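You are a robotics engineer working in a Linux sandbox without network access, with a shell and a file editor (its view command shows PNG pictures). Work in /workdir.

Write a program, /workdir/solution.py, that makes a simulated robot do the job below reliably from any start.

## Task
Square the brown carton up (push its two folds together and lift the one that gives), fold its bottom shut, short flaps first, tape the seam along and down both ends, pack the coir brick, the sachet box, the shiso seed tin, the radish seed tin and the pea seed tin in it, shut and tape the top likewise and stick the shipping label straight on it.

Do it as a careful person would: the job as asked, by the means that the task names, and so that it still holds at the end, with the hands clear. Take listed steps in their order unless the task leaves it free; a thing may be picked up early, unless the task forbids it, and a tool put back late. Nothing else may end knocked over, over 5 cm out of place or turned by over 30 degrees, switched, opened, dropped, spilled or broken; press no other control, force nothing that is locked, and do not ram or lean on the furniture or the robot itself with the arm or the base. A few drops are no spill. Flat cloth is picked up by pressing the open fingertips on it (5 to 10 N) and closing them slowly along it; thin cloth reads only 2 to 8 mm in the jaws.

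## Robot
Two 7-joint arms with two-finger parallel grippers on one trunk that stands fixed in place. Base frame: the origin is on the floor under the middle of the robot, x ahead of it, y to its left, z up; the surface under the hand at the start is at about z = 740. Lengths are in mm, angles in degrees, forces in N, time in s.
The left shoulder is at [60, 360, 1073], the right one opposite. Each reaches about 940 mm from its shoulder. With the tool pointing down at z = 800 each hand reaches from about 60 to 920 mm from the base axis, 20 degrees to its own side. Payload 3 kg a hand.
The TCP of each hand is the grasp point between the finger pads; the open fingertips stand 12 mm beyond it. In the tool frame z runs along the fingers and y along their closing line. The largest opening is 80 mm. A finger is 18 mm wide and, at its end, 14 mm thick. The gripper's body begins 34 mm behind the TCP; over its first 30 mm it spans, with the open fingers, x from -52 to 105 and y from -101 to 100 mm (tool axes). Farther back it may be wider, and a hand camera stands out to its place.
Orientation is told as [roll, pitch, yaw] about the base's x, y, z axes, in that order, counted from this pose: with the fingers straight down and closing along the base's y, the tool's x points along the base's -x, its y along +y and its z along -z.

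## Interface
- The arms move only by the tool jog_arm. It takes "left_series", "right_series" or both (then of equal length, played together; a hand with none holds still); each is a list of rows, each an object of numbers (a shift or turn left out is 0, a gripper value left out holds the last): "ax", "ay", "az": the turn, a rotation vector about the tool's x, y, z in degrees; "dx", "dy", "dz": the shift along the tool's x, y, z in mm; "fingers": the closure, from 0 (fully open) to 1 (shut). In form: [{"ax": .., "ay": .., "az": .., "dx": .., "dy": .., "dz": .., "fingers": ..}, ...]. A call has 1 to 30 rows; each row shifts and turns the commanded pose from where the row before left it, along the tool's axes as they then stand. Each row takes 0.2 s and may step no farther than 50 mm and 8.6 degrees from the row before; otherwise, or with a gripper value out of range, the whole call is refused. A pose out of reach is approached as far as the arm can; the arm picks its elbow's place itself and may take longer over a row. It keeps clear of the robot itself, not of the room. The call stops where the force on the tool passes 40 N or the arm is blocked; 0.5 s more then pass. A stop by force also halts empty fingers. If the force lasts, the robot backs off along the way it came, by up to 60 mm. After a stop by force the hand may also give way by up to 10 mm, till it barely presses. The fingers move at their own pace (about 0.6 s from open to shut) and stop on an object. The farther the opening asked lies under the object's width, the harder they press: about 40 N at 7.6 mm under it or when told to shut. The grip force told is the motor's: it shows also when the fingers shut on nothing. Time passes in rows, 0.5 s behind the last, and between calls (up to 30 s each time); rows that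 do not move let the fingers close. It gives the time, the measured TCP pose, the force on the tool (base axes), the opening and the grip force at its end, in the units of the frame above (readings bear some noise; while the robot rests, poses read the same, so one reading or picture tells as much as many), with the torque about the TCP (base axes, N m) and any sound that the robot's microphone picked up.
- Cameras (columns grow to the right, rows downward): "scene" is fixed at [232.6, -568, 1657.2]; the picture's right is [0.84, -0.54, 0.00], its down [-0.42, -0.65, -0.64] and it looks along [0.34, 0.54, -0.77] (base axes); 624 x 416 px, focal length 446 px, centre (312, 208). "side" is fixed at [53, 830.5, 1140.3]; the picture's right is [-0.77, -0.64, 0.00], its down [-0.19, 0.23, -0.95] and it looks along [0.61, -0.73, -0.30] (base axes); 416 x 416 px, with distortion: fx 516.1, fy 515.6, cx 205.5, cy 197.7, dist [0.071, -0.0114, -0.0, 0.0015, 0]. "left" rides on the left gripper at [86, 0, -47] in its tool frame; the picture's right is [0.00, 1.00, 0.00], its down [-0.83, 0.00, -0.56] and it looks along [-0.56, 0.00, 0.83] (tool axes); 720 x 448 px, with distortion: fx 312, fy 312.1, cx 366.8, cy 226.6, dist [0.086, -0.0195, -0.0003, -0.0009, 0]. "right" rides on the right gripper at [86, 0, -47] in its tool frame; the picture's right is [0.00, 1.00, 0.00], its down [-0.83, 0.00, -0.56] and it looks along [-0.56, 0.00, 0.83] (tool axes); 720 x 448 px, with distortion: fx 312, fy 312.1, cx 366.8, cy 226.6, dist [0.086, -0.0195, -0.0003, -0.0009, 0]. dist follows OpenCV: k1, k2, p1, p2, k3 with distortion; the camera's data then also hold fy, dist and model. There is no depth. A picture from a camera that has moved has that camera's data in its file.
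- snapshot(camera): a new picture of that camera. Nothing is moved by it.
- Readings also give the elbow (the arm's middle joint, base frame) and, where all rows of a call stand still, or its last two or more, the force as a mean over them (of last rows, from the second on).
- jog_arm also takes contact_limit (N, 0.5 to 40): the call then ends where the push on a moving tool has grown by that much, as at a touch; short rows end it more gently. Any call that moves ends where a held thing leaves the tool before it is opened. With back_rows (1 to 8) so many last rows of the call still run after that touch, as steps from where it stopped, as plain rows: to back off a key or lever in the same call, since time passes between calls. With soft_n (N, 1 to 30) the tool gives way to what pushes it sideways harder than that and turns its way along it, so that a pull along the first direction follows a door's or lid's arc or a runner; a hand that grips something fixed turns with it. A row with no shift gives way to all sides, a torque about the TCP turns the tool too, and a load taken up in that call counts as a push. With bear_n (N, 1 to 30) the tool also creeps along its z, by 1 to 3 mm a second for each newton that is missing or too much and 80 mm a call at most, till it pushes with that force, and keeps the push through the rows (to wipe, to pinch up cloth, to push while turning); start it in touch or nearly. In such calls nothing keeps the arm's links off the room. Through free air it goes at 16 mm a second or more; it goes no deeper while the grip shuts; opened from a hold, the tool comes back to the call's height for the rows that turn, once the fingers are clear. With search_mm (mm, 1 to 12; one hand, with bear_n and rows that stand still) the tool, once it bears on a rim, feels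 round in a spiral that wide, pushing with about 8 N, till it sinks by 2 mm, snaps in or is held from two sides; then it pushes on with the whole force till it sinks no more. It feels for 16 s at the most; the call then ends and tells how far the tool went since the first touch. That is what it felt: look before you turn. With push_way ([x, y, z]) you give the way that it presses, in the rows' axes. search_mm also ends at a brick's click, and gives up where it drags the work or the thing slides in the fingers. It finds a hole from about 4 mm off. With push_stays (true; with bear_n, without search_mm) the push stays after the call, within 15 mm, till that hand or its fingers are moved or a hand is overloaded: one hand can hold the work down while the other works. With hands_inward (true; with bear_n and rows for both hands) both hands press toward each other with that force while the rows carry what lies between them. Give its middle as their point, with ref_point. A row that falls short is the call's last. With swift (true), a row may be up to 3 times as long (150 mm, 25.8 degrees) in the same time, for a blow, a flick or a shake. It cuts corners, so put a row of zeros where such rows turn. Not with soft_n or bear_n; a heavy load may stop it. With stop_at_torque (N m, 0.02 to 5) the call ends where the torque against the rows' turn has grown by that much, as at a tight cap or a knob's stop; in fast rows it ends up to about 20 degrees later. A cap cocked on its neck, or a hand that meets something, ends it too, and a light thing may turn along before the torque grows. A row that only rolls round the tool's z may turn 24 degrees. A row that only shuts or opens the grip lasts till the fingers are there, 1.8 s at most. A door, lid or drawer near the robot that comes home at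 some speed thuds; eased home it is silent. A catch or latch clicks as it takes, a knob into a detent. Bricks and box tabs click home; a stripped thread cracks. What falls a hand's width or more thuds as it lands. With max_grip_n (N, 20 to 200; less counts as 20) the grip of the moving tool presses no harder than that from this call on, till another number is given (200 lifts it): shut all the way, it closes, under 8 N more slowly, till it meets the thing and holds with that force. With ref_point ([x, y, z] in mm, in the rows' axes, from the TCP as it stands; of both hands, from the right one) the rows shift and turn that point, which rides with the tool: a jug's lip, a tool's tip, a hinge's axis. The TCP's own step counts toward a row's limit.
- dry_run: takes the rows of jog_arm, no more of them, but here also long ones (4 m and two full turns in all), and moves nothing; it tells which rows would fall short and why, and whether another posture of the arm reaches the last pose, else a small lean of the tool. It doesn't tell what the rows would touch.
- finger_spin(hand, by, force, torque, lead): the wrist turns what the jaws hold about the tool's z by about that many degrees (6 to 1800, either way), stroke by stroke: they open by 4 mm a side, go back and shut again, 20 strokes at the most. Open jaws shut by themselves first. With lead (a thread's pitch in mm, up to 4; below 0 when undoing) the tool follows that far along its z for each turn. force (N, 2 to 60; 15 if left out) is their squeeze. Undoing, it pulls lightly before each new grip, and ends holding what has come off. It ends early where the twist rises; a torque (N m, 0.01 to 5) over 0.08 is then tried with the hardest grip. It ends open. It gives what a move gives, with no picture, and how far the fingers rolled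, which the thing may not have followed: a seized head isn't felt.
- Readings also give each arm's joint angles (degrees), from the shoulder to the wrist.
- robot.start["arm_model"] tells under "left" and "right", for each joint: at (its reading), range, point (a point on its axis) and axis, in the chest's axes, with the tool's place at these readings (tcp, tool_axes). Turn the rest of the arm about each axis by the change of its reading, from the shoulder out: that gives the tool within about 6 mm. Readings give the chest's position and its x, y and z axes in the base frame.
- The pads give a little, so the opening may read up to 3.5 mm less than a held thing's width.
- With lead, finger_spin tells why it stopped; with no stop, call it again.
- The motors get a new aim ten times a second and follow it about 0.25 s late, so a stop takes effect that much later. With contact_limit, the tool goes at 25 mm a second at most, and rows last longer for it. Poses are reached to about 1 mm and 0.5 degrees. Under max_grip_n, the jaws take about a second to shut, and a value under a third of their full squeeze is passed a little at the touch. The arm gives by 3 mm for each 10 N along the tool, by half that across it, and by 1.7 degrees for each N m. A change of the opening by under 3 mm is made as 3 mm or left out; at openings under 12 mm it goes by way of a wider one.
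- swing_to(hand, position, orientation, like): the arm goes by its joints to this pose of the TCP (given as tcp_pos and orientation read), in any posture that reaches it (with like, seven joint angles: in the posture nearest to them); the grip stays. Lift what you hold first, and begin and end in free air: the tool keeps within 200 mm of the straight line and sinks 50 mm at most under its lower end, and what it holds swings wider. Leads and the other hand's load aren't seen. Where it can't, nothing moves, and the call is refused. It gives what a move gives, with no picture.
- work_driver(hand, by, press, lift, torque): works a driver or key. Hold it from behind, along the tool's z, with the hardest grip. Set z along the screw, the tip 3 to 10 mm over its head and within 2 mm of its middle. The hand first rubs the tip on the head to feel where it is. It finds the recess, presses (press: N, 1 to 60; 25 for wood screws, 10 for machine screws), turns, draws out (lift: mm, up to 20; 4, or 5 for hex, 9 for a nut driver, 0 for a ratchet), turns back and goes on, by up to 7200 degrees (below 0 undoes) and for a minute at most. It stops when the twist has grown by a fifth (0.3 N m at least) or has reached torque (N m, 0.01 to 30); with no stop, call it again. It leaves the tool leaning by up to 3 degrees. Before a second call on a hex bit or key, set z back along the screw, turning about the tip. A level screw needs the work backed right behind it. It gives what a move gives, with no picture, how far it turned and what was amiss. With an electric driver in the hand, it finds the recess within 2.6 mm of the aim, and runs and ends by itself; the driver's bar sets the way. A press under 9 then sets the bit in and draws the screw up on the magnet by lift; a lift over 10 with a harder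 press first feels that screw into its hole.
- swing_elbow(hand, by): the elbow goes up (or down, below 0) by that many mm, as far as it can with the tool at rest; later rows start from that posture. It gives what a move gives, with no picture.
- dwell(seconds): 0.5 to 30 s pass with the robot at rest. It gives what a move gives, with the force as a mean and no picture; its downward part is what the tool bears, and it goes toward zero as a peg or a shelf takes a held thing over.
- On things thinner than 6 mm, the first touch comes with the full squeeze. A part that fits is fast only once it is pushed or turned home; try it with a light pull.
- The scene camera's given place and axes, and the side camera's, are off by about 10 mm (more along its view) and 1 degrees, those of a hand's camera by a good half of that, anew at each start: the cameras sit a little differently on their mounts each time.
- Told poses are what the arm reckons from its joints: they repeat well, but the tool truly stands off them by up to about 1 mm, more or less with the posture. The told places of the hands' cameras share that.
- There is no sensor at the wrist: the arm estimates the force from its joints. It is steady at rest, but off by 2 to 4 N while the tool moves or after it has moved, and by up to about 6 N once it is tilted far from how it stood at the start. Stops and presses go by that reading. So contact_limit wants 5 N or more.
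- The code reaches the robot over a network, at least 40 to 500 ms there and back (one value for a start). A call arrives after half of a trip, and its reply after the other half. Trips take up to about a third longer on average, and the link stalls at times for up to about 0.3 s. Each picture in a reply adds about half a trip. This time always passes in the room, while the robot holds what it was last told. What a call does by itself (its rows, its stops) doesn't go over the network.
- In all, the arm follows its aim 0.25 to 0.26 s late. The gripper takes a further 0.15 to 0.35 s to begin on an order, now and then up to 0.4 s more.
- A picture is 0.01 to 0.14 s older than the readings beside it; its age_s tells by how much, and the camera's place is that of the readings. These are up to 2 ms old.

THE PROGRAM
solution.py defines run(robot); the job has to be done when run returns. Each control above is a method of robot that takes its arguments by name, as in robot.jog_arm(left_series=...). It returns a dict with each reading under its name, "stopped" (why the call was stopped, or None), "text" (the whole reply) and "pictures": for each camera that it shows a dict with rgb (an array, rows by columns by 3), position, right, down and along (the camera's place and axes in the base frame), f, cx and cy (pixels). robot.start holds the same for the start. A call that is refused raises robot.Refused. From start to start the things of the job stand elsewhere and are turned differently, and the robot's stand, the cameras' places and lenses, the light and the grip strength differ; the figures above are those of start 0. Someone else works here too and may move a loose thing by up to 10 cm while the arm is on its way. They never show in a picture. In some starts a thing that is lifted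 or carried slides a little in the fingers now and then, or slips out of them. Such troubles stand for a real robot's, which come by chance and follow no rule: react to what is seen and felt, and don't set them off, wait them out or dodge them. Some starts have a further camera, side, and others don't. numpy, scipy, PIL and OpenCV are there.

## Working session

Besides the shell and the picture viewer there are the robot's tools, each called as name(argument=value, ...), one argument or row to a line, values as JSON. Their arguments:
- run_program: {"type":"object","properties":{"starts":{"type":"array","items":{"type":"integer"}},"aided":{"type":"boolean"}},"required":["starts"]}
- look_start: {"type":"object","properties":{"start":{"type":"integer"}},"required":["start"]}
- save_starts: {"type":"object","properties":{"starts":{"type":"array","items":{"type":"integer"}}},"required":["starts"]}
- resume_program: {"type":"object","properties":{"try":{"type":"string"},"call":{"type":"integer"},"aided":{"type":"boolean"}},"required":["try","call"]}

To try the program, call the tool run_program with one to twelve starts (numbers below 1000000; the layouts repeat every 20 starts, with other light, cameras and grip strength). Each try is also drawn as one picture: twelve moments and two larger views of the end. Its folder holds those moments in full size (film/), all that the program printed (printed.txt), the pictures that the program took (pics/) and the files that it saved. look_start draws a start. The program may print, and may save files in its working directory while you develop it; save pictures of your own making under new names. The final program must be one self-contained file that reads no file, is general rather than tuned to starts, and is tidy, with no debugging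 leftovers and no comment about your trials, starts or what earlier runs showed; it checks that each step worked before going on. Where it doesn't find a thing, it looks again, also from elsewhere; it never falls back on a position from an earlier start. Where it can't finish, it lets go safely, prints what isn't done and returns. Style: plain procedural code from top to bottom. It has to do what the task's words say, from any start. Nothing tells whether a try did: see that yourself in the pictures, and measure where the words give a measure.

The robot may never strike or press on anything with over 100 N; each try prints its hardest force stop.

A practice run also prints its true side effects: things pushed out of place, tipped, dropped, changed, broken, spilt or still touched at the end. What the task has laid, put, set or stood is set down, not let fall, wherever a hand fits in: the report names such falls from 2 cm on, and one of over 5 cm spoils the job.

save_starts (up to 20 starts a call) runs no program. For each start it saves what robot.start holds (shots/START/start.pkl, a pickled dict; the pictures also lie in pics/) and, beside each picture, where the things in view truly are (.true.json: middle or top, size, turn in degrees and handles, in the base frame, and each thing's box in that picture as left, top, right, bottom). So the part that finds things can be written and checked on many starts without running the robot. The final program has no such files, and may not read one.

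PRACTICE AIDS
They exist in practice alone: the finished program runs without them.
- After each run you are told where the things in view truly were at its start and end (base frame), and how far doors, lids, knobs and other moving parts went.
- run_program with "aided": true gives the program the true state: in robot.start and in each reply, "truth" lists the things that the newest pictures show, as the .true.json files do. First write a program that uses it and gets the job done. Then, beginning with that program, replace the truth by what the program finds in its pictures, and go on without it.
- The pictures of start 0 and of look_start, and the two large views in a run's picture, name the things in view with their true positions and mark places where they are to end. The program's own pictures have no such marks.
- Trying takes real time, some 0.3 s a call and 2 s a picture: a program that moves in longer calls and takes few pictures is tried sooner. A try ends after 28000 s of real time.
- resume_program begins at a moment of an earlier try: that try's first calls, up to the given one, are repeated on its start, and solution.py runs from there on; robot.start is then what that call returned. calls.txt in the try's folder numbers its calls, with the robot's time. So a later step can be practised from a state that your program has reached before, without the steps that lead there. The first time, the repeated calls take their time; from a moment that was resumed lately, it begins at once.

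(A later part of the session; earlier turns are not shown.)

```bash
cd /workdir/dev/src; cat see.py fit.py shapes.py find.py
```

```text
# ---------------------------------------------------------------- pictures

def develop(hand, picture):
    """A hand camera's picture, freed of distortion, with the camera as told and a mask of what the fingers leave in view."""
    K = np.array([[picture['f'], 0, picture['cx']], [0, picture.get('fy', picture['f']), picture['cy']], [0, 0, 1]], float)
    size = picture['rgb'].shape[1::-1]
    maps = cv2.initUndistortRectifyMap(K, V(*picture.get('dist', [0] * 5)), None, K, size, cv2.CV_32FC1)
    axes = Rot.from_matrix(np.column_stack([picture['right'], picture['down'], picture['along']])).as_matrix()
    view = dict(hand=hand, K=K, camera=(V(*picture['position']), axes), likeness={})
    view['rgb'] = cv2.remap(picture['rgb'].astype(np.float32), *maps, cv2.INTER_CUBIC)
    view['seen'] = cv2.remap(np.ones(size[::-1], np.float32), *maps, cv2.INTER_NEAREST)
    (at, R), half = pose_of(hand), width(hand) / 2
    for side in (1, -1):
        finger = [at + R @ V(x, side * (half + y), z) for x in (-13, 13) for y, z in ((-4, 16), (22, 16), (-4, -34), (44, -34))]
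        cv2.fillConvexPoly(view['seen'], cv2.convexHull(project(view, finger).astype(np.int32)), 0)
    view['seen'] = cv2.erode(view['seen'], np.ones((7, 7)), borderValue=0)
    return view


def snap(hand):
    return corrected(develop(hand, S['robot'].snapshot(camera=hand)['pictures'][hand]), S['camera error'].get(hand, np.zeros(6)))


def corrected(view, error):
    """The same picture, with its camera shifted and turned by six figures."""
    return dict(view, camera=within(view['camera'], (error[:3], Rot.from_rotvec(np.radians(error[3:])).as_matrix())))


def project(view, points):
    at, axes = view['camera']
    ray = (np.asarray(points) - at) @ axes @ view['K'].T
    return ray[..., :2] / np.maximum(ray[..., 2:], 10)


def sample(image, pixels):
    """The image's values at a two-dimensional array of pixel places, and 0 outside it."""
    return cv2.remap(image, pixels.astype(np.float32), None, cv2.INTER_LINEAR)


def plan_grid(centre, reach, step):
    """A level grid of points round a place, laid out as seen from above."""
    offsets = np.arange(-reach, reach + step / 2, step)
    x, y = np.meshgrid(offsets, offsets, indexing='ij')
    return centre + np.dstack([x, y, 0 * x])


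# ---------------------------------------------------------------- finding shapes in pictures

CAMERA_SPREAD = V(5, 5, 8, 0.6, 0.6, 0.6)  # how far a hand's camera may sit off its told place and axes

# Ranges of hue (degrees), saturation and brightness, with the table's grey taken as neutral and 1.
COLOURS = {
    'card': ((17, 46), (0.22, 2), (0.1, 9)),
    'coir': ((12, 28), (0.45, 2), (0.1, 1.25)),
    'yellow': ((40, 64), (0.27, 2), (0.7, 9)),
    'purple': ((-68, -20), (0.13, 2), (0.2, 9)),
    'red': ((-15, 11), (0.18, 2), (0.3, 9)),
    'green': ((78, 140), (0.14, 2), (0.2, 9)),
    'white': ((-999, 999), (-1, 0.24), (1.28, 9)),
    'pale': ((-999, 999), (-1, 0.14), (1.25, 9)),
}


def likeness(view, colour):
    """How well each pixel matches a colour, from 0 to 1."""
    if colour not in view['likeness']:
        balanced = np.maximum(cv2.GaussianBlur(view['rgb'], (0, 0), 0.8), 1) / S['grey'][view['hand']]
        hue, saturation, brightness = cv2.split(cv2.cvtColor(balanced.astype(np.float32), cv2.COLOR_RGB2HSV))
        ranges = zip(((hue + 100) % 360 - 100, saturation, brightness), COLOURS[colour], (6, 0.1, 0.3))
        view['likeness'][colour] = np.prod([np.clip(np.minimum(value - low, high - value) / blur + 0.5, 0, 1) for value, (low, high), blur in ranges], 0)
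    return view['likeness'][colour]


def outline(parts, view):
    """Points along the visible outline of some convex parts, each as a blend of their corners, and the outward direction at each."""
    corners = project(view, np.concatenate(parts)).clip(-2000, 2000)
    solid, unity = np.zeros_like(view['seen']), np.eye(len(corners))
    blends, normals, first = [], [], 0
    for part in parts:
        hull = first + cv2.convexHull(corners[first:first + len(part)].astype(np.float32), returnPoints=False)[:, 0]
        cv2.fillConvexPoly(solid, np.int32(corners[hull] * 16), 1, shift=4)
        first += len(part)
        for a, b in zip(hull, np.roll(hull, -1)):
            (dx, dy), length = corners[b] - corners[a], np.linalg.norm(corners[b] - corners[a])
            count = int(length / 4 + 0.6)
            blends += [unity[a] + (unity[b] - unity[a]) * (k + 0.5) / count for k in range(count)]
            normals += [(dy / length, -dx / length)] * count if count else []
    blends, normals = np.reshape(blends, (-1, len(corners))), np.reshape(normals, (-1, 2))
    pixels = project(view, blends @ np.concatenate(parts))
    outer = sample(solid, (pixels + 3 * normals)[None])[0] < 0.1
    visible = outer & (sample(view['seen'], pixels[None])[0] > 0.9)
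    return blends[visible], normals[visible], pixels[visible], outer.sum()


def edges(parts, view, colour, reach):
    """Where the thing's colour ends near each point of its outline, and how clear an edge that is."""
    blends, normals, pixels, whole = outline(parts, view)
    steps = np.arange(-reach - 3, reach + 3.1, 0.5)
    lines = np.vstack([pixels[:, None] + normals[:, None] * steps[:, None], np.zeros((1, len(steps), 2))])
    alike, rgb = sample(likeness(view, colour), lines)[:-1], sample(view['rgb'], lines)[:-1]
    drop = np.maximum(alike[:, :-12] + alike[:, 1:-11] - alike[:, 11:-1] - alike[:, 12:], 0) / 2
    contrast = np.linalg.norm(rgb[:, 4:-8] - rgb[:, 8:-4], axis=2) * (sample(view['seen'], lines)[:-1, 6:-6] > 0.9)
    strength = contrast * (drop > 0.3)
    best = np.argmax(np.sqrt(strength) * drop / (1 + (steps[6:-6] / reach) ** 2), 1)
    near = (abs(np.arange(strength.shape[1]) - best[:, None]) <= 3) * strength ** 3 + 1e-9
    offset = near @ steps[6:-6] / near.sum(1)
    rows = np.arange(len(best))
    return blends, normals, pixels + normals * offset[:, None], drop[rows, best] * (strength[rows, best] > 4), whole


def fit_all(things, guesses, views):
    """Fits the outlines of things to the pictures, and with them the error of any camera that is not yet calibrated.

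    Gives the things' figures, each camera's error and the share of outline that lies on edges."""
    loose = {view['hand'] for view in views} - set(S['camera error'])
    guesses = [*guesses, np.zeros(6), np.zeros(6)]
    spread = np.concatenate([thing['spread'] for thing in things] + [CAMERA_SPREAD * (hand in loose) for hand in HANDS])
    guess, change = np.concatenate(guesses), np.zeros(len(spread))

    def unpack(change):
        *figures, left, right = np.split(guess + change * spread, np.cumsum([len(part) for part in guesses[:-1]]))
        return figures, {'left': left, 'right': right}

    def scene(change):
        figures, errors = unpack(change)
        cameras = [corrected(view, errors[view['hand']]) for view in views]
        return [(parts, view, colour) for parts, colour in [(t['shape'](*f), t['colour']) for t, f in zip(things, figures)] for view in cameras]

    def misses(change):
        return np.concatenate([((project(view, blends @ np.concatenate(parts)) - pixels) * normals).sum(1)
                               for (parts, view, _), (blends, normals, pixels, *_) in zip(scene(change), found)])

    for reach in (16, 12, 8, 5, 3, 2):
        found = [edges(*sight, reach) for sight in scene(change)]
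        clear, miss = np.concatenate([edge[3] for edge in found]), misses(change)
        slopes = np.column_stack([misses(change + 0.01 * step) - miss if step @ spread else 0 * miss for step in np.eye(len(guess))]) / 0.01
        step = np.zeros(len(guess))
        for scale in np.geomspace(reach, 0.2 * reach + 0.3, 6):
            weighted = slopes.T * clear / (1 + ((miss + slopes @ step) / scale) ** 2) ** 2
            step = -np.linalg.solve(weighted @ slopes + 4 * np.eye(len(guess)), weighted @ miss + 4 * change)
        change += step
    on_edges = ((abs(miss + slopes @ step) < 1.3) & (clear > 0)).sum()
    return *unpack(change), on_edges / max(len(miss), 0.6 * sum(edge[4] for edge in found), 1)


def fit(thing, guess, views):
    figures, _, share = fit_all([thing], [guess], views)
    return share / thing['clear'], figures[0]


def likely_places(thing, guess, views, reach, turn):
    """The few places and headings within reach at which a thing falls on its colour and its surroundings do not."""
    offsets = plan_grid(V(0, 0, 0), reach, max(reach / 30, 4)).reshape(-1, 3)
    rng, scores, moves = np.random.default_rng(0), [], []

    def share(points):
        pixels = [project(view, points + offsets[:, None]) for view in views]
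        seen = sum(sample(view['seen'], px).mean(1) for view, px in zip(views, pixels))
        return sum(sample(likeness(view, thing['colour']) * view['seen'], px).mean(1) for view, px in zip(views, pixels)) / (seen + 0.3)

    for by in np.linspace(-turn, turn, 2 * int(np.ceil(turn / 12)) + 1):
        parts = thing['shape'](*guess[:2], guess[2] + by, *guess[3:])
        inside = np.concatenate([rng.dirichlet(np.full(len(part), 1.5 / len(part)), 120 // len(parts)) @ part for part in parts])
        rim = np.concatenate([(part + np.roll(part, k, 0)) / 2 for part in parts for k in (0, 2)])
        scores.append(share(inside) - 0.8 * share(rim + 0.5 * (rim - rim.mean(0))))
        moves.append(offsets + V(0, 0, by))
    scores, moves, best = np.concatenate(scores), np.concatenate(moves), []
    for _ in range(6):
        best.append(moves[np.argmax(scores)])
        scores[np.linalg.norm(moves - best[-1], axis=1) < 27] = -1
    return [guess + np.pad(by, (0, len(guess) - 3)) for by in best]


def locate(thing, guess, views, reach=130):
    """Finds a thing near where it is guessed to be. Gives how well it fits, near 1 if well, and its figures: x, y, heading and any more."""
    fits = [fit(thing, guess, views)]
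    if fits[0][0] < 0.8:
        fits += [fit(thing, start, views) for start in likely_places(thing, guess, views, reach, thing['turn'])]
    return fit(thing, max(fits, key=lambda result: result[0])[1], views)


# ---------------------------------------------------------------- the shapes of things, as lists of convex parts

HALF_LENGTH, HALF_WIDTH = 113.75, 78.5  # of the carton, outside
TOPS = {'bottom up': 918.75, 'upright': 845.5}  # the height of the carton's face that is on top
BOARD_TOP, GUN_MIDDLE, FEEDER_TOP = 746.0, 769.0, 815.0


def block(xs, ys, zs):
    return np.array([(x, y, z) for x in xs for y in ys for z in zs], float)


def disc(x, y, z, radius):
    return np.array([(x + radius * cosd(a), y + radius * sind(a), z) for a in range(0, 360, 15)])


def laid(parts, x, y, heading, z=0):
    turn = Rz(heading).T
    return [part @ turn + V(x, y, z) for part in parts]


def off_board(points):
    """How far points lie outside the picking board's rim."""
    middle, axes = lying_at(S['at']['picking board'])
    return (abs((points - middle) @ axes)[..., :2] - V(95, 140)).max(-1)


def ground(x, y):
    """The height of what a good stands on there."""
    return TABLE if 'picking board' in S['at'] and off_board(V(x, y, 0)) > 0 else BOARD_TOP


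def rigid(colour, clear, turn, *parts, height=lambda x, y: 0):
    """A thing of one colour that lies level; clear is the share of its outline that stands out, turn how far it may be turned."""
    def shape(x, y, heading):
        return laid(parts, x, y, heading, height(x, y))
    return dict(shape=shape, parts=parts, colour=colour, clear=clear, turn=turn, spread=V(20, 20, 10))


def tube_shape(x, y, heading, lean):
    """The opened carton, lying on an end wall with its long walls leaning. x and y are those of its middle at height 900."""
    parts = [block((-50.5, 50.5), (-78.5, 78.5), (0, 226)), block((-126.5, 126.5), (-78.5, 78.5), (4, 222)), block((-123, 123), (-73, 73), (0, 226))]
    slant = np.array([(1, 0, 0), (0, 1, 0), (0, sind(lean), cosd(lean))])
    return laid([part @ slant + V(0, (TABLE - 900) * slant[2, 1] / slant[2, 2], TABLE) for part in parts], x, y, heading)


def standing(top):
    """The standing carton, its end walls skewed by shear, with the angles of the two long flaps and the two short ones on top."""
    def shape(x, y, heading, shear, *flaps):
        parts = [block((-112, 112), (-78, 78), (TABLE - 0.5, top))]
        for angle, turn, (hinge, drop, half) in zip(flaps, (90, -90, 180, 0), [(77, 1.75, 107.5)] * 2 + [(112, 5.75, 72)] * 2):
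            parts.append((block((-1.75, 1.75), (-half, half), (0, 75)) @ Ry(-angle).T + V(hinge, 0, top - drop)) @ Rz(turn).T)
        return laid([part + np.outer(part[:, 1], V(sind(shear), 0, 0)) for part in parts], x, y, heading)
    return dict(shape=shape, colour='card', clear=0.9, turn=36, spread=V(20, 20, 10, 3, 15, 15, 15, 15))


LABEL = block((-50.3, 50.3), (-38.3, 38.3), (0,))
COIR_END = np.vstack([block((-25.7, 25.7), (24, 49.7), (33,)), block((-25.7, 25.7), (49.7,), (0.5,))])  # what shows beside the paper band
TIN_BAND = np.vstack([disc(0, 0, z, 26.7) for z in (-12.3, 12.3)])  # the coloured part of a tin's side
LOOKS = {
    'flat': rigid('card', 0.85, 36, block((-50.5, 50.5), (-182, 184), (741, 747)), block((-126.5, 126.5), (-179, 35), (744, 752)),
                  block((-123.5, 123.5), (35, 181), (744, 749))),
    'tube': dict(shape=tube_shape, colour='card', clear=0.8, turn=36, spread=V(20, 20, 10, 10)),
    'bottom up': standing(TOPS['bottom up']),
    'on end': rigid('card', 0.85, 36, block((-89.5, 89.5), (-78, 78), (TABLE, 966))),
    'upright': standing(TOPS['upright']),
    'picking board': rigid('pale', 0.75, 90, block((-95, 95), (-140, 140), (744, BOARD_TOP))),
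    'coir brick': rigid('coir', 0.8, 90, COIR_END, COIR_END * V(1, -1, 1), height=ground),
    'sachet box': rigid('yellow', 0.95, 90, block((-23.8, 23.8), (-42.3, 42.3), (0, 29.5)), height=ground),
    'shiso seed tin': rigid('purple', 0.9, 0, disc(0, 0, 40, 24.2), height=ground),
    'radish seed tin': rigid('red', 0.9, 0, disc(0, 0, 40, 24.2), height=ground),
    'pea seed tin': rigid('green', 0.9, 0, disc(0, 0, 40, 24.2), height=ground),
    'tape gun': rigid('red', 0.95, 72, block((-152.5, -22.5), (-28, -7), (754.5, 783)), disc(36.4, 9.6, 794, 38)),
    'label': rigid('white', 0.95, 36, LABEL + V(0, 0, FEEDER_TOP)),
}


# ---------------------------------------------------------------- looking for things

FITS = 0.6  # a thing counts as found where it fits better than this
VIEWPOINTS = [(V(-120, 0, 290), 0), (V(-10, 110, 270), -70), (V(-190, 40, 240), -15), (V(-10, -110, 270), 70), (V(30, 0, 290), 0)]
LOW_VIEWPOINTS = [(V(-154, 184, 220), -50), (V(0, 240, 220), -90), (V(184, 154, 220), -125)]


def looking_at(hand, target, viewpoint):
    """The pose in which a hand's camera looks at a place from a viewpoint: an offset from it, and a heading."""
    offset, heading = viewpoint[0] * V(1, SIDE[hand], 1), viewpoint[1] * SIDE[hand]
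    target = np.clip(V(*target[:2], 770), V(460, -480, 0), V(580, 450, 999))
    return place(frame(-offset, Rz(heading) @ V(-1, 0, 0)) @ Ry(34.2), V(86, 0, -47), target + offset)


def look_round(targets, viewpoints):
    """Takes pictures from these viewpoints round each hand's target."""
    ways = {hand: [looking_at(hand, target, viewpoint) for viewpoint in viewpoints] for hand, target in targets.items()}
    get_ready(ways)
    views = {hand: [] for hand in ways}
    for k in range(len(viewpoints)):
        with suppress(FellShort):
            move({hand: [way[k]] for hand, way in ways.items()})
        for hand in ways:
            views[hand].append(snap(hand))
    return views


def look_of(name):
    return S['upturned'].get(name, LOOKS[name])


def find(hand, name, guess, views, reach=130):
    """Finds a thing in these pictures or else in new ones from elsewhere, and notes where it is."""
    look = look_of(name)
    quality, figures = locate(look, guess, views, reach)
    for viewpoint in VIEWPOINTS:
        if quality < FITS:
            ready(hand, [looking_at(hand, guess, viewpoint)])
            quality, figures = locate(look, guess, [snap(hand)], 250)
    if quality < FITS:
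        raise Trouble('the %s is not to be seen' % name)
    S['at'][name] = figures


def approach(hand, name, opening, way_for):
    """Brings a hand through the first two poses of a way that depends on where a thing is, till it is seen to stay there. Gives the way."""
    stays = False
    for _ in range(5):
        was = S['at'][name]
        ready(hand, way_for(was))
        go(hand, way_for(was)[1], opening=opening)
        if stays:
            return way_for(was)
        settle()
        there = S['reply']
        find(hand, name, was, [snap(hand)])
        stays = (abs(S['at'][name] - was) < 8).all()
        if stays and S['reply'] is there:
            return way_for(S['at'][name])
    raise Trouble('the %s does not stay in its place' % name)


def table_grey(views, middle):
    grid = plan_grid(V(*middle[:2], TABLE), 220, 10)
    return np.median(np.concatenate([sample(view['rgb'], project(view, grid))[sample(view['seen'], project(view, grid)) > 0.9] for view in views]), 0)


def calibrate(hand, names, guess, views):
    """Learns how a hand's camera is off, from the things that show clearly in its views. Gives the views corrected."""
    S['grey'][hand] = table_grey(views, guess)
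    found = [(LOOKS[name], *locate(LOOKS[name], S['at'].get(name, guess), views[:1], 160)) for name in names]
    things, guesses = zip((LOOKS['flat'], carton_guess('flat')), *[(thing, figures) for thing, quality, figures in found if quality > FITS])
    _, errors, share = fit_all(things, guesses, views)
    if share < 0.3 or len(things) < 2:
        raise Trouble('the views of the %s camera do not agree' % hand)
    S['camera error'][hand] = errors[hand]
    return [corrected(view, errors[hand]) for view in views]


def survey():
    """Looks at both sides of the table from all round, calibrates the hands' cameras and finds the things."""
    middles = {hand: V(540, 370 * SIDE[hand], 0) for hand in HANDS}
    S['at'], S['camera error'] = {}, {}
    ready_both([[looking_at(hand, middles[hand], (V(-150, 0, 310), 0)) for hand in HANDS]])
    set_opening(HANDS, 80)
    first = {hand: [snap(hand)] for hand in HANDS}
    S['grey'] = {hand: table_grey(first[hand], middles[hand]) for hand in HANDS}
    middles['left'] = np.median([locate(LOOKS[name], middles['left'], first['left'], 250)[1] for name in GOODS], 0) * V(1, 1, 0)
    find('right', 'tape gun', middles['right'], first['right'], 250)
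    find('right', 'label', S['at']['tape gun'] * V(1, 1, 0) + V(25, -175, 0), first['right'], 75)
    middles['right'], S['shelf'] = (S['at']['tape gun'] + S['at']['label']) / 2, S['at']['label'][0] + 45
    views = look_round(middles, VIEWPOINTS)
    find_carton()
    for hand, names in ('left', list(GOODS)), ('right', ['tape gun', 'label']):
        views[hand] = calibrate(hand, names, middles[hand], views[hand])
        for name in names:
            find(hand, name, S['at'].get(name, middles[hand]), views[hand], 160)
    find('left', 'picking board', np.mean([S['at'][name] for name in GOODS], 0) * V(1, 1, 0) + V(0, 0, S['at']['sachet box'][2]), views['left'], 60)
    x, gun = S['at']['label'][0], clear_of_feeder(S['at']['tape gun'], 3)
    S['spot'], S['seen at'] = V(np.clip(550, x - 100, x + 15), gun[1] + 272, 0), None


def carton_guess(form):
    return V(*S['centre'][:2], S['heading'], S['skew'], *S['flaps'])[:len(LOOKS[form]['spread'])]


def silhouette(parts, view):
    solid = np.zeros_like(view['seen'])
    for part in parts:
        cv2.fillConvexPoly(solid, cv2.convexHull(np.int32(project(view, part).clip(-2000, 2000) * 16)), 1, shift=4)
    return solid


def coverage(parts, views, colour):
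    """The pixels of a colour that the parts cover, less those of other colours."""
    return sum(np.vdot(silhouette(parts, view) * view['seen'], likeness(view, colour) - 0.5) for view in views)


def locate_carton(form, views, reach, turn):
    """Finds the carton in one of its forms, and tries every angle for each flap on its top."""
    _, figures = locate(dict(LOOKS[form], turn=turn), carton_guess(form), views, reach)
    for k in range(4, len(figures)):
        trials = [np.where(np.arange(8) == k, angle, figures) for angle in [figures[k], *range(-90, 91, 6)]]
        scores = [coverage(LOOKS[form]['shape'](*trial), views, 'card') for trial in trials]
        if max(scores) > scores[0] + 150:
            figures = trials[np.argmax(scores)]
    return *fit(LOOKS[form], figures, views), form


def find_carton(*new_forms):
    """Gives the carton's pose. If a hand has moved since it was last seen, looks for it with both, in its last form or a new one."""
    for shift, *scope in ((-20, 130, 36), (-80, 250, 90), (30, 250, 90)):
        if S['seen at'] is not S['reply']:
            ready_both([[(S['centre'] + V(shift, 230 * SIDE[hand], 1075), Rx(-20 * SIDE[hand]) @ Rz(-90 * SIDE[hand]) @ DOWN) for hand in HANDS]])
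            set_opening(['left'] if S['pinching'] else HANDS, 80)
            S['views'] = [snap(hand) for hand in HANDS]
            quality, figures, form = max((locate_carton(form, S['views'], *scope) for form in {S['form'], *new_forms}), key=lambda found: found[0])
            if quality > FITS:
                x, y, heading, skew, *flaps = np.pad(figures, (0, 8 - len(figures)))
                S.update(centre=V(x, y, 0), heading=nearest(heading, -5, 180), skew=skew, flaps=np.minimum(flaps, 90), form=form, top=TOPS.get(form))
                S['seen at'] = S['reply']
    if S['seen at'] is not S['reply']:
        raise Trouble('the carton is not to be seen')
    return flat(S['centre'], S['heading'])


def has_form(form):
    find_carton(form)
    return S['form'] == form


def make_sure_of_carton():
    """Looks from where the hands are whether someone has moved the carton."""
    guess = carton_guess(S['form'])
    quality, figures = locate(LOOKS[S['form']], guess, [snap(hand) for hand in HANDS])
    if quality > 0.5 and np.linalg.norm(figures[:2] - guess[:2]) > 12:
        raise Trouble('the carton has been moved')
```

```bash
cd /workdir/dev/src; cat hold.py square.py carry.py flaps.py
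```

```text
# ---------------------------------------------------------------- taking, putting back and trying again

def reach_round(hand, name, pick):
    """Lowers an open hand round a thing, after a last look from close by."""
    go(hand, raised(pick, 45))
    settle()
    was = S['at'][name]
    quality, figures = locate(look_of(name), was, [snap(hand)], 60)
    if quality < 0.2 or np.linalg.norm(figures[:2] - was[:2]) > 8:
        raise Trouble('the %s has been moved' % name)
    if go(hand, pick, mm=4, contact_limit=12):
        raise Trouble('the fingers did not pass round the %s' % name)


def close_on(hand, name, pick):
    set_opening([hand], 0)
    settle()
    S['held'][hand], S['way back'][hand] = name, [pick]


def take(hand, name, pick, size):
    """Grips a thing of this size and lifts it a little."""
    reach_round(hand, name, pick)
    close_on(hand, name, pick)
    if abs(width(hand) - size) > 5:
        raise Trouble('the %s hand missed its grip on the %s' % (hand, name))
    go(hand, raised(pick, 20), mm=8)


def follow(hand, way):
    """Carries a thing through these poses, and notes them as the way back."""
    for pose in way:
        go(hand, pose, mm=28, deg=6)
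        S['way back'][hand].append(pose)


def release(hand, opening):
    set_opening([hand], opening)
    S['held'][hand], S['load'][hand] = None, []


def put_back(hand):
    """Takes a thing back along the way it came, lowers it till it rests, and lets go."""
    pick, *way = S['way back'][hand]
    go(hand, *way[::-1], raised(pick, 18), mm=30, deg=6)
    go(hand, pick, mm=3, contact_limit=12)
    release(hand, min(width(hand) + 22, 80))
    go(hand, raised(pick, 45), *way[:1])


def let_go():
    """Sets down what the hands carry and draws them back. Notes where a thing has left the fingers."""
    for hand in HANDS:
        S[hand] = pose_of(hand)
        if S['held'][hand] and width(hand) < 10:
            S['at'][S['held'][hand]][:2] = S[hand][0][:2]
            S['astray'].add(S['held'][hand])
            release(hand, 0)
    if S['carrying']:
        S['carrying'] = False
        with suppress(Trouble):
            both([[raised(S[hand], -150) for hand in HANDS]], mm=4, contact_limit=10)
    for hand in [hand for hand in HANDS[::-1] if S[hand][0][2] < 1050 or S['held'][hand]]:
        with suppress(Trouble):
            go(hand, raised(S[hand], 40) if S['held'][hand] else shifted(S[hand], -35 * S[hand][1][:, 2]), mm=12)
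        with suppress(Trouble):
            go(hand, raised(S[hand], max(1000 - S[hand][0][2], 0)), mm=15)
    for hand in HANDS:
        if S['held'][hand]:
            with suppress(Trouble):
                put_back(hand)


def achieve(done, action, tries=4):
    """Repeats an action, letting go after any trouble, till the look at its result is satisfied."""
    trouble = Trouble('it did not work out in %d tries' % tries)
    for attempt in range(tries + 1):
        try:
            if done():
                return
            if attempt < tries:
                action()
        except Trouble as latest:
            trouble = latest
            let_go()
    raise Failure(trouble)


# ---------------------------------------------------------------- squaring the carton

def on_folds(sheet, long_slope, short_slope, crease_y, crease_z, squeeze):
    """Both hands' poses with a finger's side on each fold, the two lower walls sloping up from the crease between them."""
    angle = long_slope + short_slope
    gap = 3 * sind(angle / 2) - 1 - squeeze
    overlap = np.interp(angle, [45, 90], [7, 16])
    left = V(0, crease_y + 220 * cosd(long_slope) + gap, crease_z + 220 * sind(long_slope))
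    right = V(0, crease_y - 150 * cosd(short_slope) - gap, crease_z + 150 * sind(short_slope))
    leans = min(np.interp(angle, [20, 70], [0, 12]), 41 - short_slope), max(-3, long_slope - 41)
    return [within(sheet, place(Rx(lean) @ Rz(-90 * side) @ DOWN, V(-9, 0, 12 - overlap), fold))
            for lean, side, fold in zip(leans, (1, -1), (left, right))]


def opened_by(sheet, angle):
    long_slope = np.interp(angle, [2, 12, 25, 45, 135], [2, 11, 20, 30, 85])
    return on_folds(sheet, long_slope, angle - long_slope, np.interp(angle, [20, 60], [-35, 90]), np.interp(angle, [12, 25], [9, 16]),
                    np.interp(angle, [6, 12, 20, 30, 45], [8, 6, 4, 3, 2]))


def on_sheet(sheet, up):
    return [within(sheet, place(Rx(5 * side) @ Rz(-90 * side) @ DOWN, V(0, 0, 12), V(0, 105 * side, up))) for side in (1, -1)]


def gap_to_board(at):
    """The mm that the flat carton's left fold, and the fingers beside it, keep from the picking board."""
    return off_board(at + np.vstack([block((-38, -31, -24, 24, 31, 38), (210,), (0,)), block(range(-125, 126, 5), (185,), (0,))])).min()


def squaring_place():
    """The place for the flat carton that leaves room for a hand beside the gun, and the most for one beside the board."""
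    y, feeder = within(lying_at(S['at']['tape gun']), flat(ROLL, 0))[0][1] + 272, S['at']['label'][0]
    places = [V(x, y, TABLE) for x in np.clip(np.arange(feeder - 110, feeder + 16, 3), 425, 620)]
    return max(places, key=lambda at: min(gap_to_board(at), 12) - 0.02 * abs(at[0] - S['spot'][0]))


def lies_straight():
    sheet, goal = find_carton(), squaring_place()
    return abs(sheet[0][1] - goal[1]) < 5 and abs(sheet[0][0] - goal[0]) < np.clip(gap_to_board(goal), 6, 25) and abs(S['heading']) < 3


def lay_sheet_straight():
    """Slides the flat carton to the squaring place under the fingertips of both hands. Its fold eases the board out of the way."""
    sheet, goal = raised(find_carton(), TABLE), flat(squaring_place(), 0)
    beyond = shifted(goal, V(0, 30 * (gap_to_board(goal[0]) < -2), 0))
    way = [on_sheet(between(sheet, beyond, t), 7.5) for t in fractions(sheet, beyond, 15, 3)] + [on_sheet(goal, 7.5)]
    ready_both([on_sheet(sheet, 200), on_sheet(sheet, 7)] + way[::3])
    make_sure_of_carton()
    both([on_sheet(sheet, 22)], opening=48)
    both([on_sheet(sheet, 7.5)], mm=2)
    both(way, mm=8)
    both([on_sheet(goal, 30), on_sheet(goal, 200)], mm=25)
    S.update(centre=goal[0] * V(1, 1, 0), heading=0)


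def square_up():
    """Pushes the two folds together, lifts the one that gives and opens the carton past square, so that it stays a tube."""
    achieve(lies_straight, lay_sheet_straight)
    sheet = raised(find_carton(), TABLE)
    beside = [on_folds(sheet, 0.5, 0.5, -35, up, -7) for up in (200, 60, 22, 8.5)]
    opening = [opened_by(sheet, angle) for angle in [3, 4.5, 6, 8, 10, 12, 14.5, 17, 20, 23, 26, *range(30, 131, 5)]]
    easing = [on_folds(sheet, 82, 48 - 26 * t, 90, 16 - 4 * t, 2) for t in np.linspace(0, 1, 7)[1:]]
    ready_both(beside[::3] + opening[::5] + easing[1::2])
    make_sure_of_carton()
    both(beside[1:3], opening=48)
    both(beside[3:], mm=2.5)
    both([on_folds(sheet, 0.5, 0.5, -35, 8.5, 8)], mm=3)
    both(opening, mm=8)
    act('dwell', seconds=3)
    both(easing, mm=8)
    left = sheet[1] @ V(0, 1, 0)
    both([(S['left'], shifted(S['right'], -25 * left))], mm=2)
    both([(shifted(S['left'], 55 * left), S['right'])], mm=5)
    both([(shifted(S['left'], 60 * left + V(0, 0, 60)), shifted(S['right'], -100 * left + V(0, 0, 230)))])
    S.update(centre=S['centre'] + 45 * left, skew=15)


# ---------------------------------------------------------------- moving the carton between both hands

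WORKING, LABELLING = -50, 30  # the carton's headings while it is folded, packed and taped, and while it is labelled


def clamp(centre, heading, roll, gap, tilt):
    """Both hands' poses with their fingertips gap mm off the carton's long walls, round a place. At roll 0 the cameras are underneath."""
    pair = []
    for side in (1, -1):
        R = Rz(heading) @ Ry(roll) @ frame(V(0, -side * cosd(tilt), -sind(tilt)), V(0, 0, -1))
        pair.append(place(R, V(0, 0, 12), centre + Rz(heading) @ V(0, side * (HALF_WIDTH + gap + 9 * abs(sind(tilt))), 0)))
    return pair


def clamp_way(stations, tilt):
    """Clamp poses in short steps through a list of (centre, heading, roll, gap)."""
    way = []
    for a, b in zip(stations, stations[1:]):
        count = int(max(np.linalg.norm(b[0] - a[0]) / 20, abs(b[1] - a[1]) / 5, abs(b[2] - a[2]) / 5, abs(b[3] - a[3]) / 3, 1))
        way += [clamp(*(u + (v - u) * (k + 1) / count for u, v in zip(a, b)), tilt) for k in range(count)]
    return way


def clear_of(station, up, by, tilt):
    centre, heading, roll, gap = station
    return clamp(centre + V(0, 0, up), heading, roll, gap + by, tilt)


def carry(stations, tilt=0, slack=0):
    """Takes the carton between the fingertips of both hands and carries it through a list of (grip centre, heading, roll).

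    The hands are slack mm farther apart at the first station."""
    stations = [(*station, -2.5 + slack * (k == 0)) for k, station in enumerate(stations)]
    first, last, way = stations[0], stations[-1], clamp_way(stations, tilt)
    before = [clear_of(first, 120, 90, tilt), clear_of(first, 0, 40, tilt), clear_of(first, 0, 0, tilt)]
    after = [clear_of(last, 0, 12, tilt), clear_of(last, 70, 40, tilt), clear_of(last, 1000 - last[0][2], 90, tilt)]
    ready_both(before + way[::3] + after)
    make_sure_of_carton()
    both(before[1:2], opening=64)
    both(before[2:], mm=4)
    settle()
    S['carrying'] = True
    both(way[:-1], mm=20, deg=5)
    both(way[-1:], mm=3)
    S['carrying'] = False
    both(after[:1], mm=5)
    both(after[1:])


def stand_bottom_up():
    """Straightens the tube, whose bottom faces the robot, and tips it on to its top flaps at the work spot."""
    tube, heading, slope = find_carton(), S['heading'], np.tan(np.radians(S['skew']))
    leaning, straight = (within(tube, flat(V(0, y, 900), 0))[0] for y in (0, -160 * slope))
    end = S['spot'] + V(46.5, 0, 0)
    carry([(leaning, heading, 90), (straight, heading, 90), (straight + V(0, 0, 60), heading, 90), (end + V(-15, 0, 955), 0, 135),
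           (end + V(0, 0, 900), 0, 180), (end + V(0, 0, 875), 0, 180), (end + V(0, 0, 865), 0, 180)], slack=39 * abs(slope) + 2)
    S.update(centre=S['spot'], heading=0, skew=0)


def stand_on_end():
    """Tips the carton from its top flaps on to an end wall."""
    set_carton(0)
    grip, heading, spot = within(find_carton(), flat(V(-46, 0, 892), 0))[0], S['heading'], S['spot']
    carry([(grip, heading, 0), (grip + V(0, 0, 70), heading, 10), (spot + V(-15, 10, 980), 0, 45), (spot + V(10, 20, 945), 0, 80),
           (spot + V(15, 20, 912), 0, 90), (spot + V(15, 20, 900), 0, 90)])
    S.update(centre=spot + V(-40, 20, 0), heading=0)


def stand_upright():
    """Tips the carton from its end wall on to its taped bottom."""
    grip, heading, spot = within(find_carton(), flat(V(-8, 0, 900), 0))[0], S['heading'], S['spot']
    carry([(grip, heading, 90), (grip + V(6, 0, 35), heading, 100), (spot + V(0, 10, 935), 0, 135), (spot + V(35, 0, 880), 0, 165),
           (spot + V(46, 0, 850), 0, 176), (spot + V(46, 0, 837), 0, 180), (spot + V(46, 0, 825), 0, 180)], tilt=-12)
    S.update(centre=spot, heading=0)


def swivel(heading, ends=0):
    """Slides the carton to the work spot and turns it to a heading, between the sides of both hands' fingers.

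    They guide its long walls, or its ends if the hands are turned on it by 90 degrees either way; squeezed, it would creep out."""
    find_carton()
    stiff = S['form'] == 'upright' or S['flaps'][SHORT].min() > 55
    gap = (HALF_LENGTH - HALF_WIDTH) * bool(ends) + 1.5 * stiff
    tilt, depth = (55, 14) if S['flaps'][LONG].min() < 20 else (78, 28)
    height = V(0, 0, S['top'] - depth)
    first, last = (S['centre'] + height, S['heading'] + ends, 0, gap), (S['spot'] + height, heading + ends, 0, gap)
    way = clamp_way([first, last], tilt)
    before = [clear_of(first, 110, 42, tilt - 8), clear_of(first, 0, 19, tilt), clear_of(first, 0, 0, tilt)]
    after = [clear_of(last, 0, 19, tilt), clear_of(last, 110, 42, tilt - 8)]
    ready_both(before + way[::3] + after)
    make_sure_of_carton()
    both(before[1:2], opening=56 if ends else 80, mm=20)
    both(before[2:], mm=4)
    both(way, mm=15, deg=5)
    both(after[:1], mm=5)
    both(after[1:])
    S.update(centre=S['spot'], heading=nearest(heading, -5, 180))


def errors(heading):
    """How far the carton is from the work spot, lengthwise and crosswise, and from a heading."""
    find_carton()
    return abs(Rz(-S['heading']) @ (S['centre'] - S['spot']) + V(0, 0, S['heading'] - heading))


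def set_carton(heading):
    """Brings the carton to the work spot and a heading. Fingers slip along its walls, so it is pushed lengthwise by its ends."""
    tolerance = V(14, 14, 4) if heading == WORKING else V(40, 30, 4)

    def shift():
        lengthwise, _, turn = errors(WORKING)
        if lengthwise < tolerance[0]:
            swivel(heading)
        else:
            swivel(WORKING, ends=90 * (turn < 15))

    achieve(lambda: (errors(heading) < tolerance).all(), shift)


def turn_carton_round():
    """Turns the shut carton end for end."""
    achieve(lambda: errors(WORKING + 90)[2] < 10, lambda: swivel(WORKING + 90))
    swivel(WORKING + 180, ends=-90)


# ---------------------------------------------------------------- flaps

LONG, SHORT = slice(0, 2), slice(2, 4)  # a flap's angle is 0 where it stands straight up and 90 where it is shut


def flaps(pair):
    find_carton()
    return S['flaps'][pair]


def on_flaps(pair, angle, reach, lean, face=1, off=(0, 0)):
    """Both hands' poses with a fingertip on each flap of a pair, reach mm from its hinge, or off that outward and upward.

    The fingers are on the flaps' outer faces, or with face -1 on their inner ones. The hands lean and their cameras face outward."""
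    poses, up = [], V(0, 0, 1)
    for side in (1, -1):
        out = side * (V(-1, 0, 0) if pair is SHORT else V(0, 1, 0))
        hinge = (112 * out + (S['top'] - 5.75) * up if pair is SHORT else 77 * out + (S['top'] - 1.75) * up) + off[0] * out + off[1] * up
        R = frame(-out * sind(lean) - up * cosd(lean), out)
        along, normal = up * cosd(angle) - out * sind(angle), face * (out * cosd(angle) + up * sind(angle))
        if face == 1 and angle < -lean:
            pose = place(R, V(-10.75, 0, reach - 63), hinge + 75 * along)
        else:
            pose = place(R, V(0, 0, 12), hinge + reach * along + (1.75 + 9 * abs(R[:, 0] @ normal)) * normal)
        poses.append(within(flat(S['centre'], S['heading']), pose))
    return poses


def work_flaps(before, stroke, after):
    ready_both(before + stroke[::3] + after)
    make_sure_of_carton()
    both(before[1:], opening=0, mm=15)
    both(stroke, mm=8)
    act('dwell', seconds=3)
    both(after, mm=15)


def splay_flaps(pair, to):
    """Bends two flaps outward from inside. They spring back by two fifths of the way."""
    work_flaps([on_flaps(pair, 0, reach, 12, -1, (-8, 0)) for reach in (105, 60)],
               [on_flaps(pair, angle, 60, np.interp(angle, [-40, 0], [0, 12]), -1) for angle in np.arange(0, to - 1, -7.5)],
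               [on_flaps(pair, to * share, 60, 0, -1) for share in (0.85, 0.7, 0.5)] + [on_flaps(pair, -60, 60, 0, -1, (10, 80))])
    S['flaps'][pair] = 0.56 * to


def raise_flaps(pair, to):
    """Bends two splayed flaps up and inward."""
    start, lean = min(flaps(pair).min() - 2, -30), 30 * (pair is LONG)
    stroke = [on_flaps(pair, angle, np.interp(angle, [-75, -30, 30, 90], [50, 60, 60, 42]), np.interp(angle, [-50, 60], [0, lean]))
              for angle in np.arange(to, start, -7.5)[::-1]]
    work_flaps([on_flaps(pair, start, 50, 0, 1, off) for off in ((20, 70), (14, 0))], stroke,
               [on_flaps(pair, to * share, 55, lean * 5 / 6) for share in (0.75, 0.4)] + [on_flaps(pair, to * 0.3, 60, lean * 2 / 3, 1, (25, 90))])
    S['flaps'][pair] = 0.65 * to - 17


def fold_short_flaps():
    """Folds the short flaps far into the carton, so that they spring back no farther than level."""
    start = min(flaps(SHORT).min(), 0)
    stroke = [on_flaps(SHORT, angle, np.interp(angle, [30, 90, 150], [60, 44, 35]), 14) for angle in np.arange(155, start - 1, -7.75)[::-1]]
    work_flaps([on_flaps(SHORT, start, 60, 14, 1, off) for off in ((12, 50), (12, 0))], stroke,
               stroke[-2:-12:-3] + [on_flaps(SHORT, 70, 50, 14, 1, (10, 90))])
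    S['flaps'][SHORT] = 88


def fold_shut():
    """Folds the short flaps in, then the long ones over them."""
    achieve(lambda: flaps(SHORT).min() > 55, fold_short_flaps)
    achieve(lambda: flaps(LONG).min() > 28, lambda: raise_flaps(LONG, 90 if S['form'] == 'bottom up' else 95))


def fold_bottom():
    set_carton(WORKING)
    achieve(lambda: flaps(LONG).max() < -35, lambda: splay_flaps(LONG, -90))
    fold_shut()


def open_top():
    set_carton(WORKING)
    achieve(lambda: flaps(LONG).max() < -55, lambda: splay_flaps(LONG, -120))
    achieve(lambda: flaps(SHORT).max() < -58, lambda: splay_flaps(SHORT, -127.5))


def fold_top():
    achieve(lambda: flaps(SHORT).min() > -30, lambda: raise_flaps(SHORT, 8))
    fold_shut()
```

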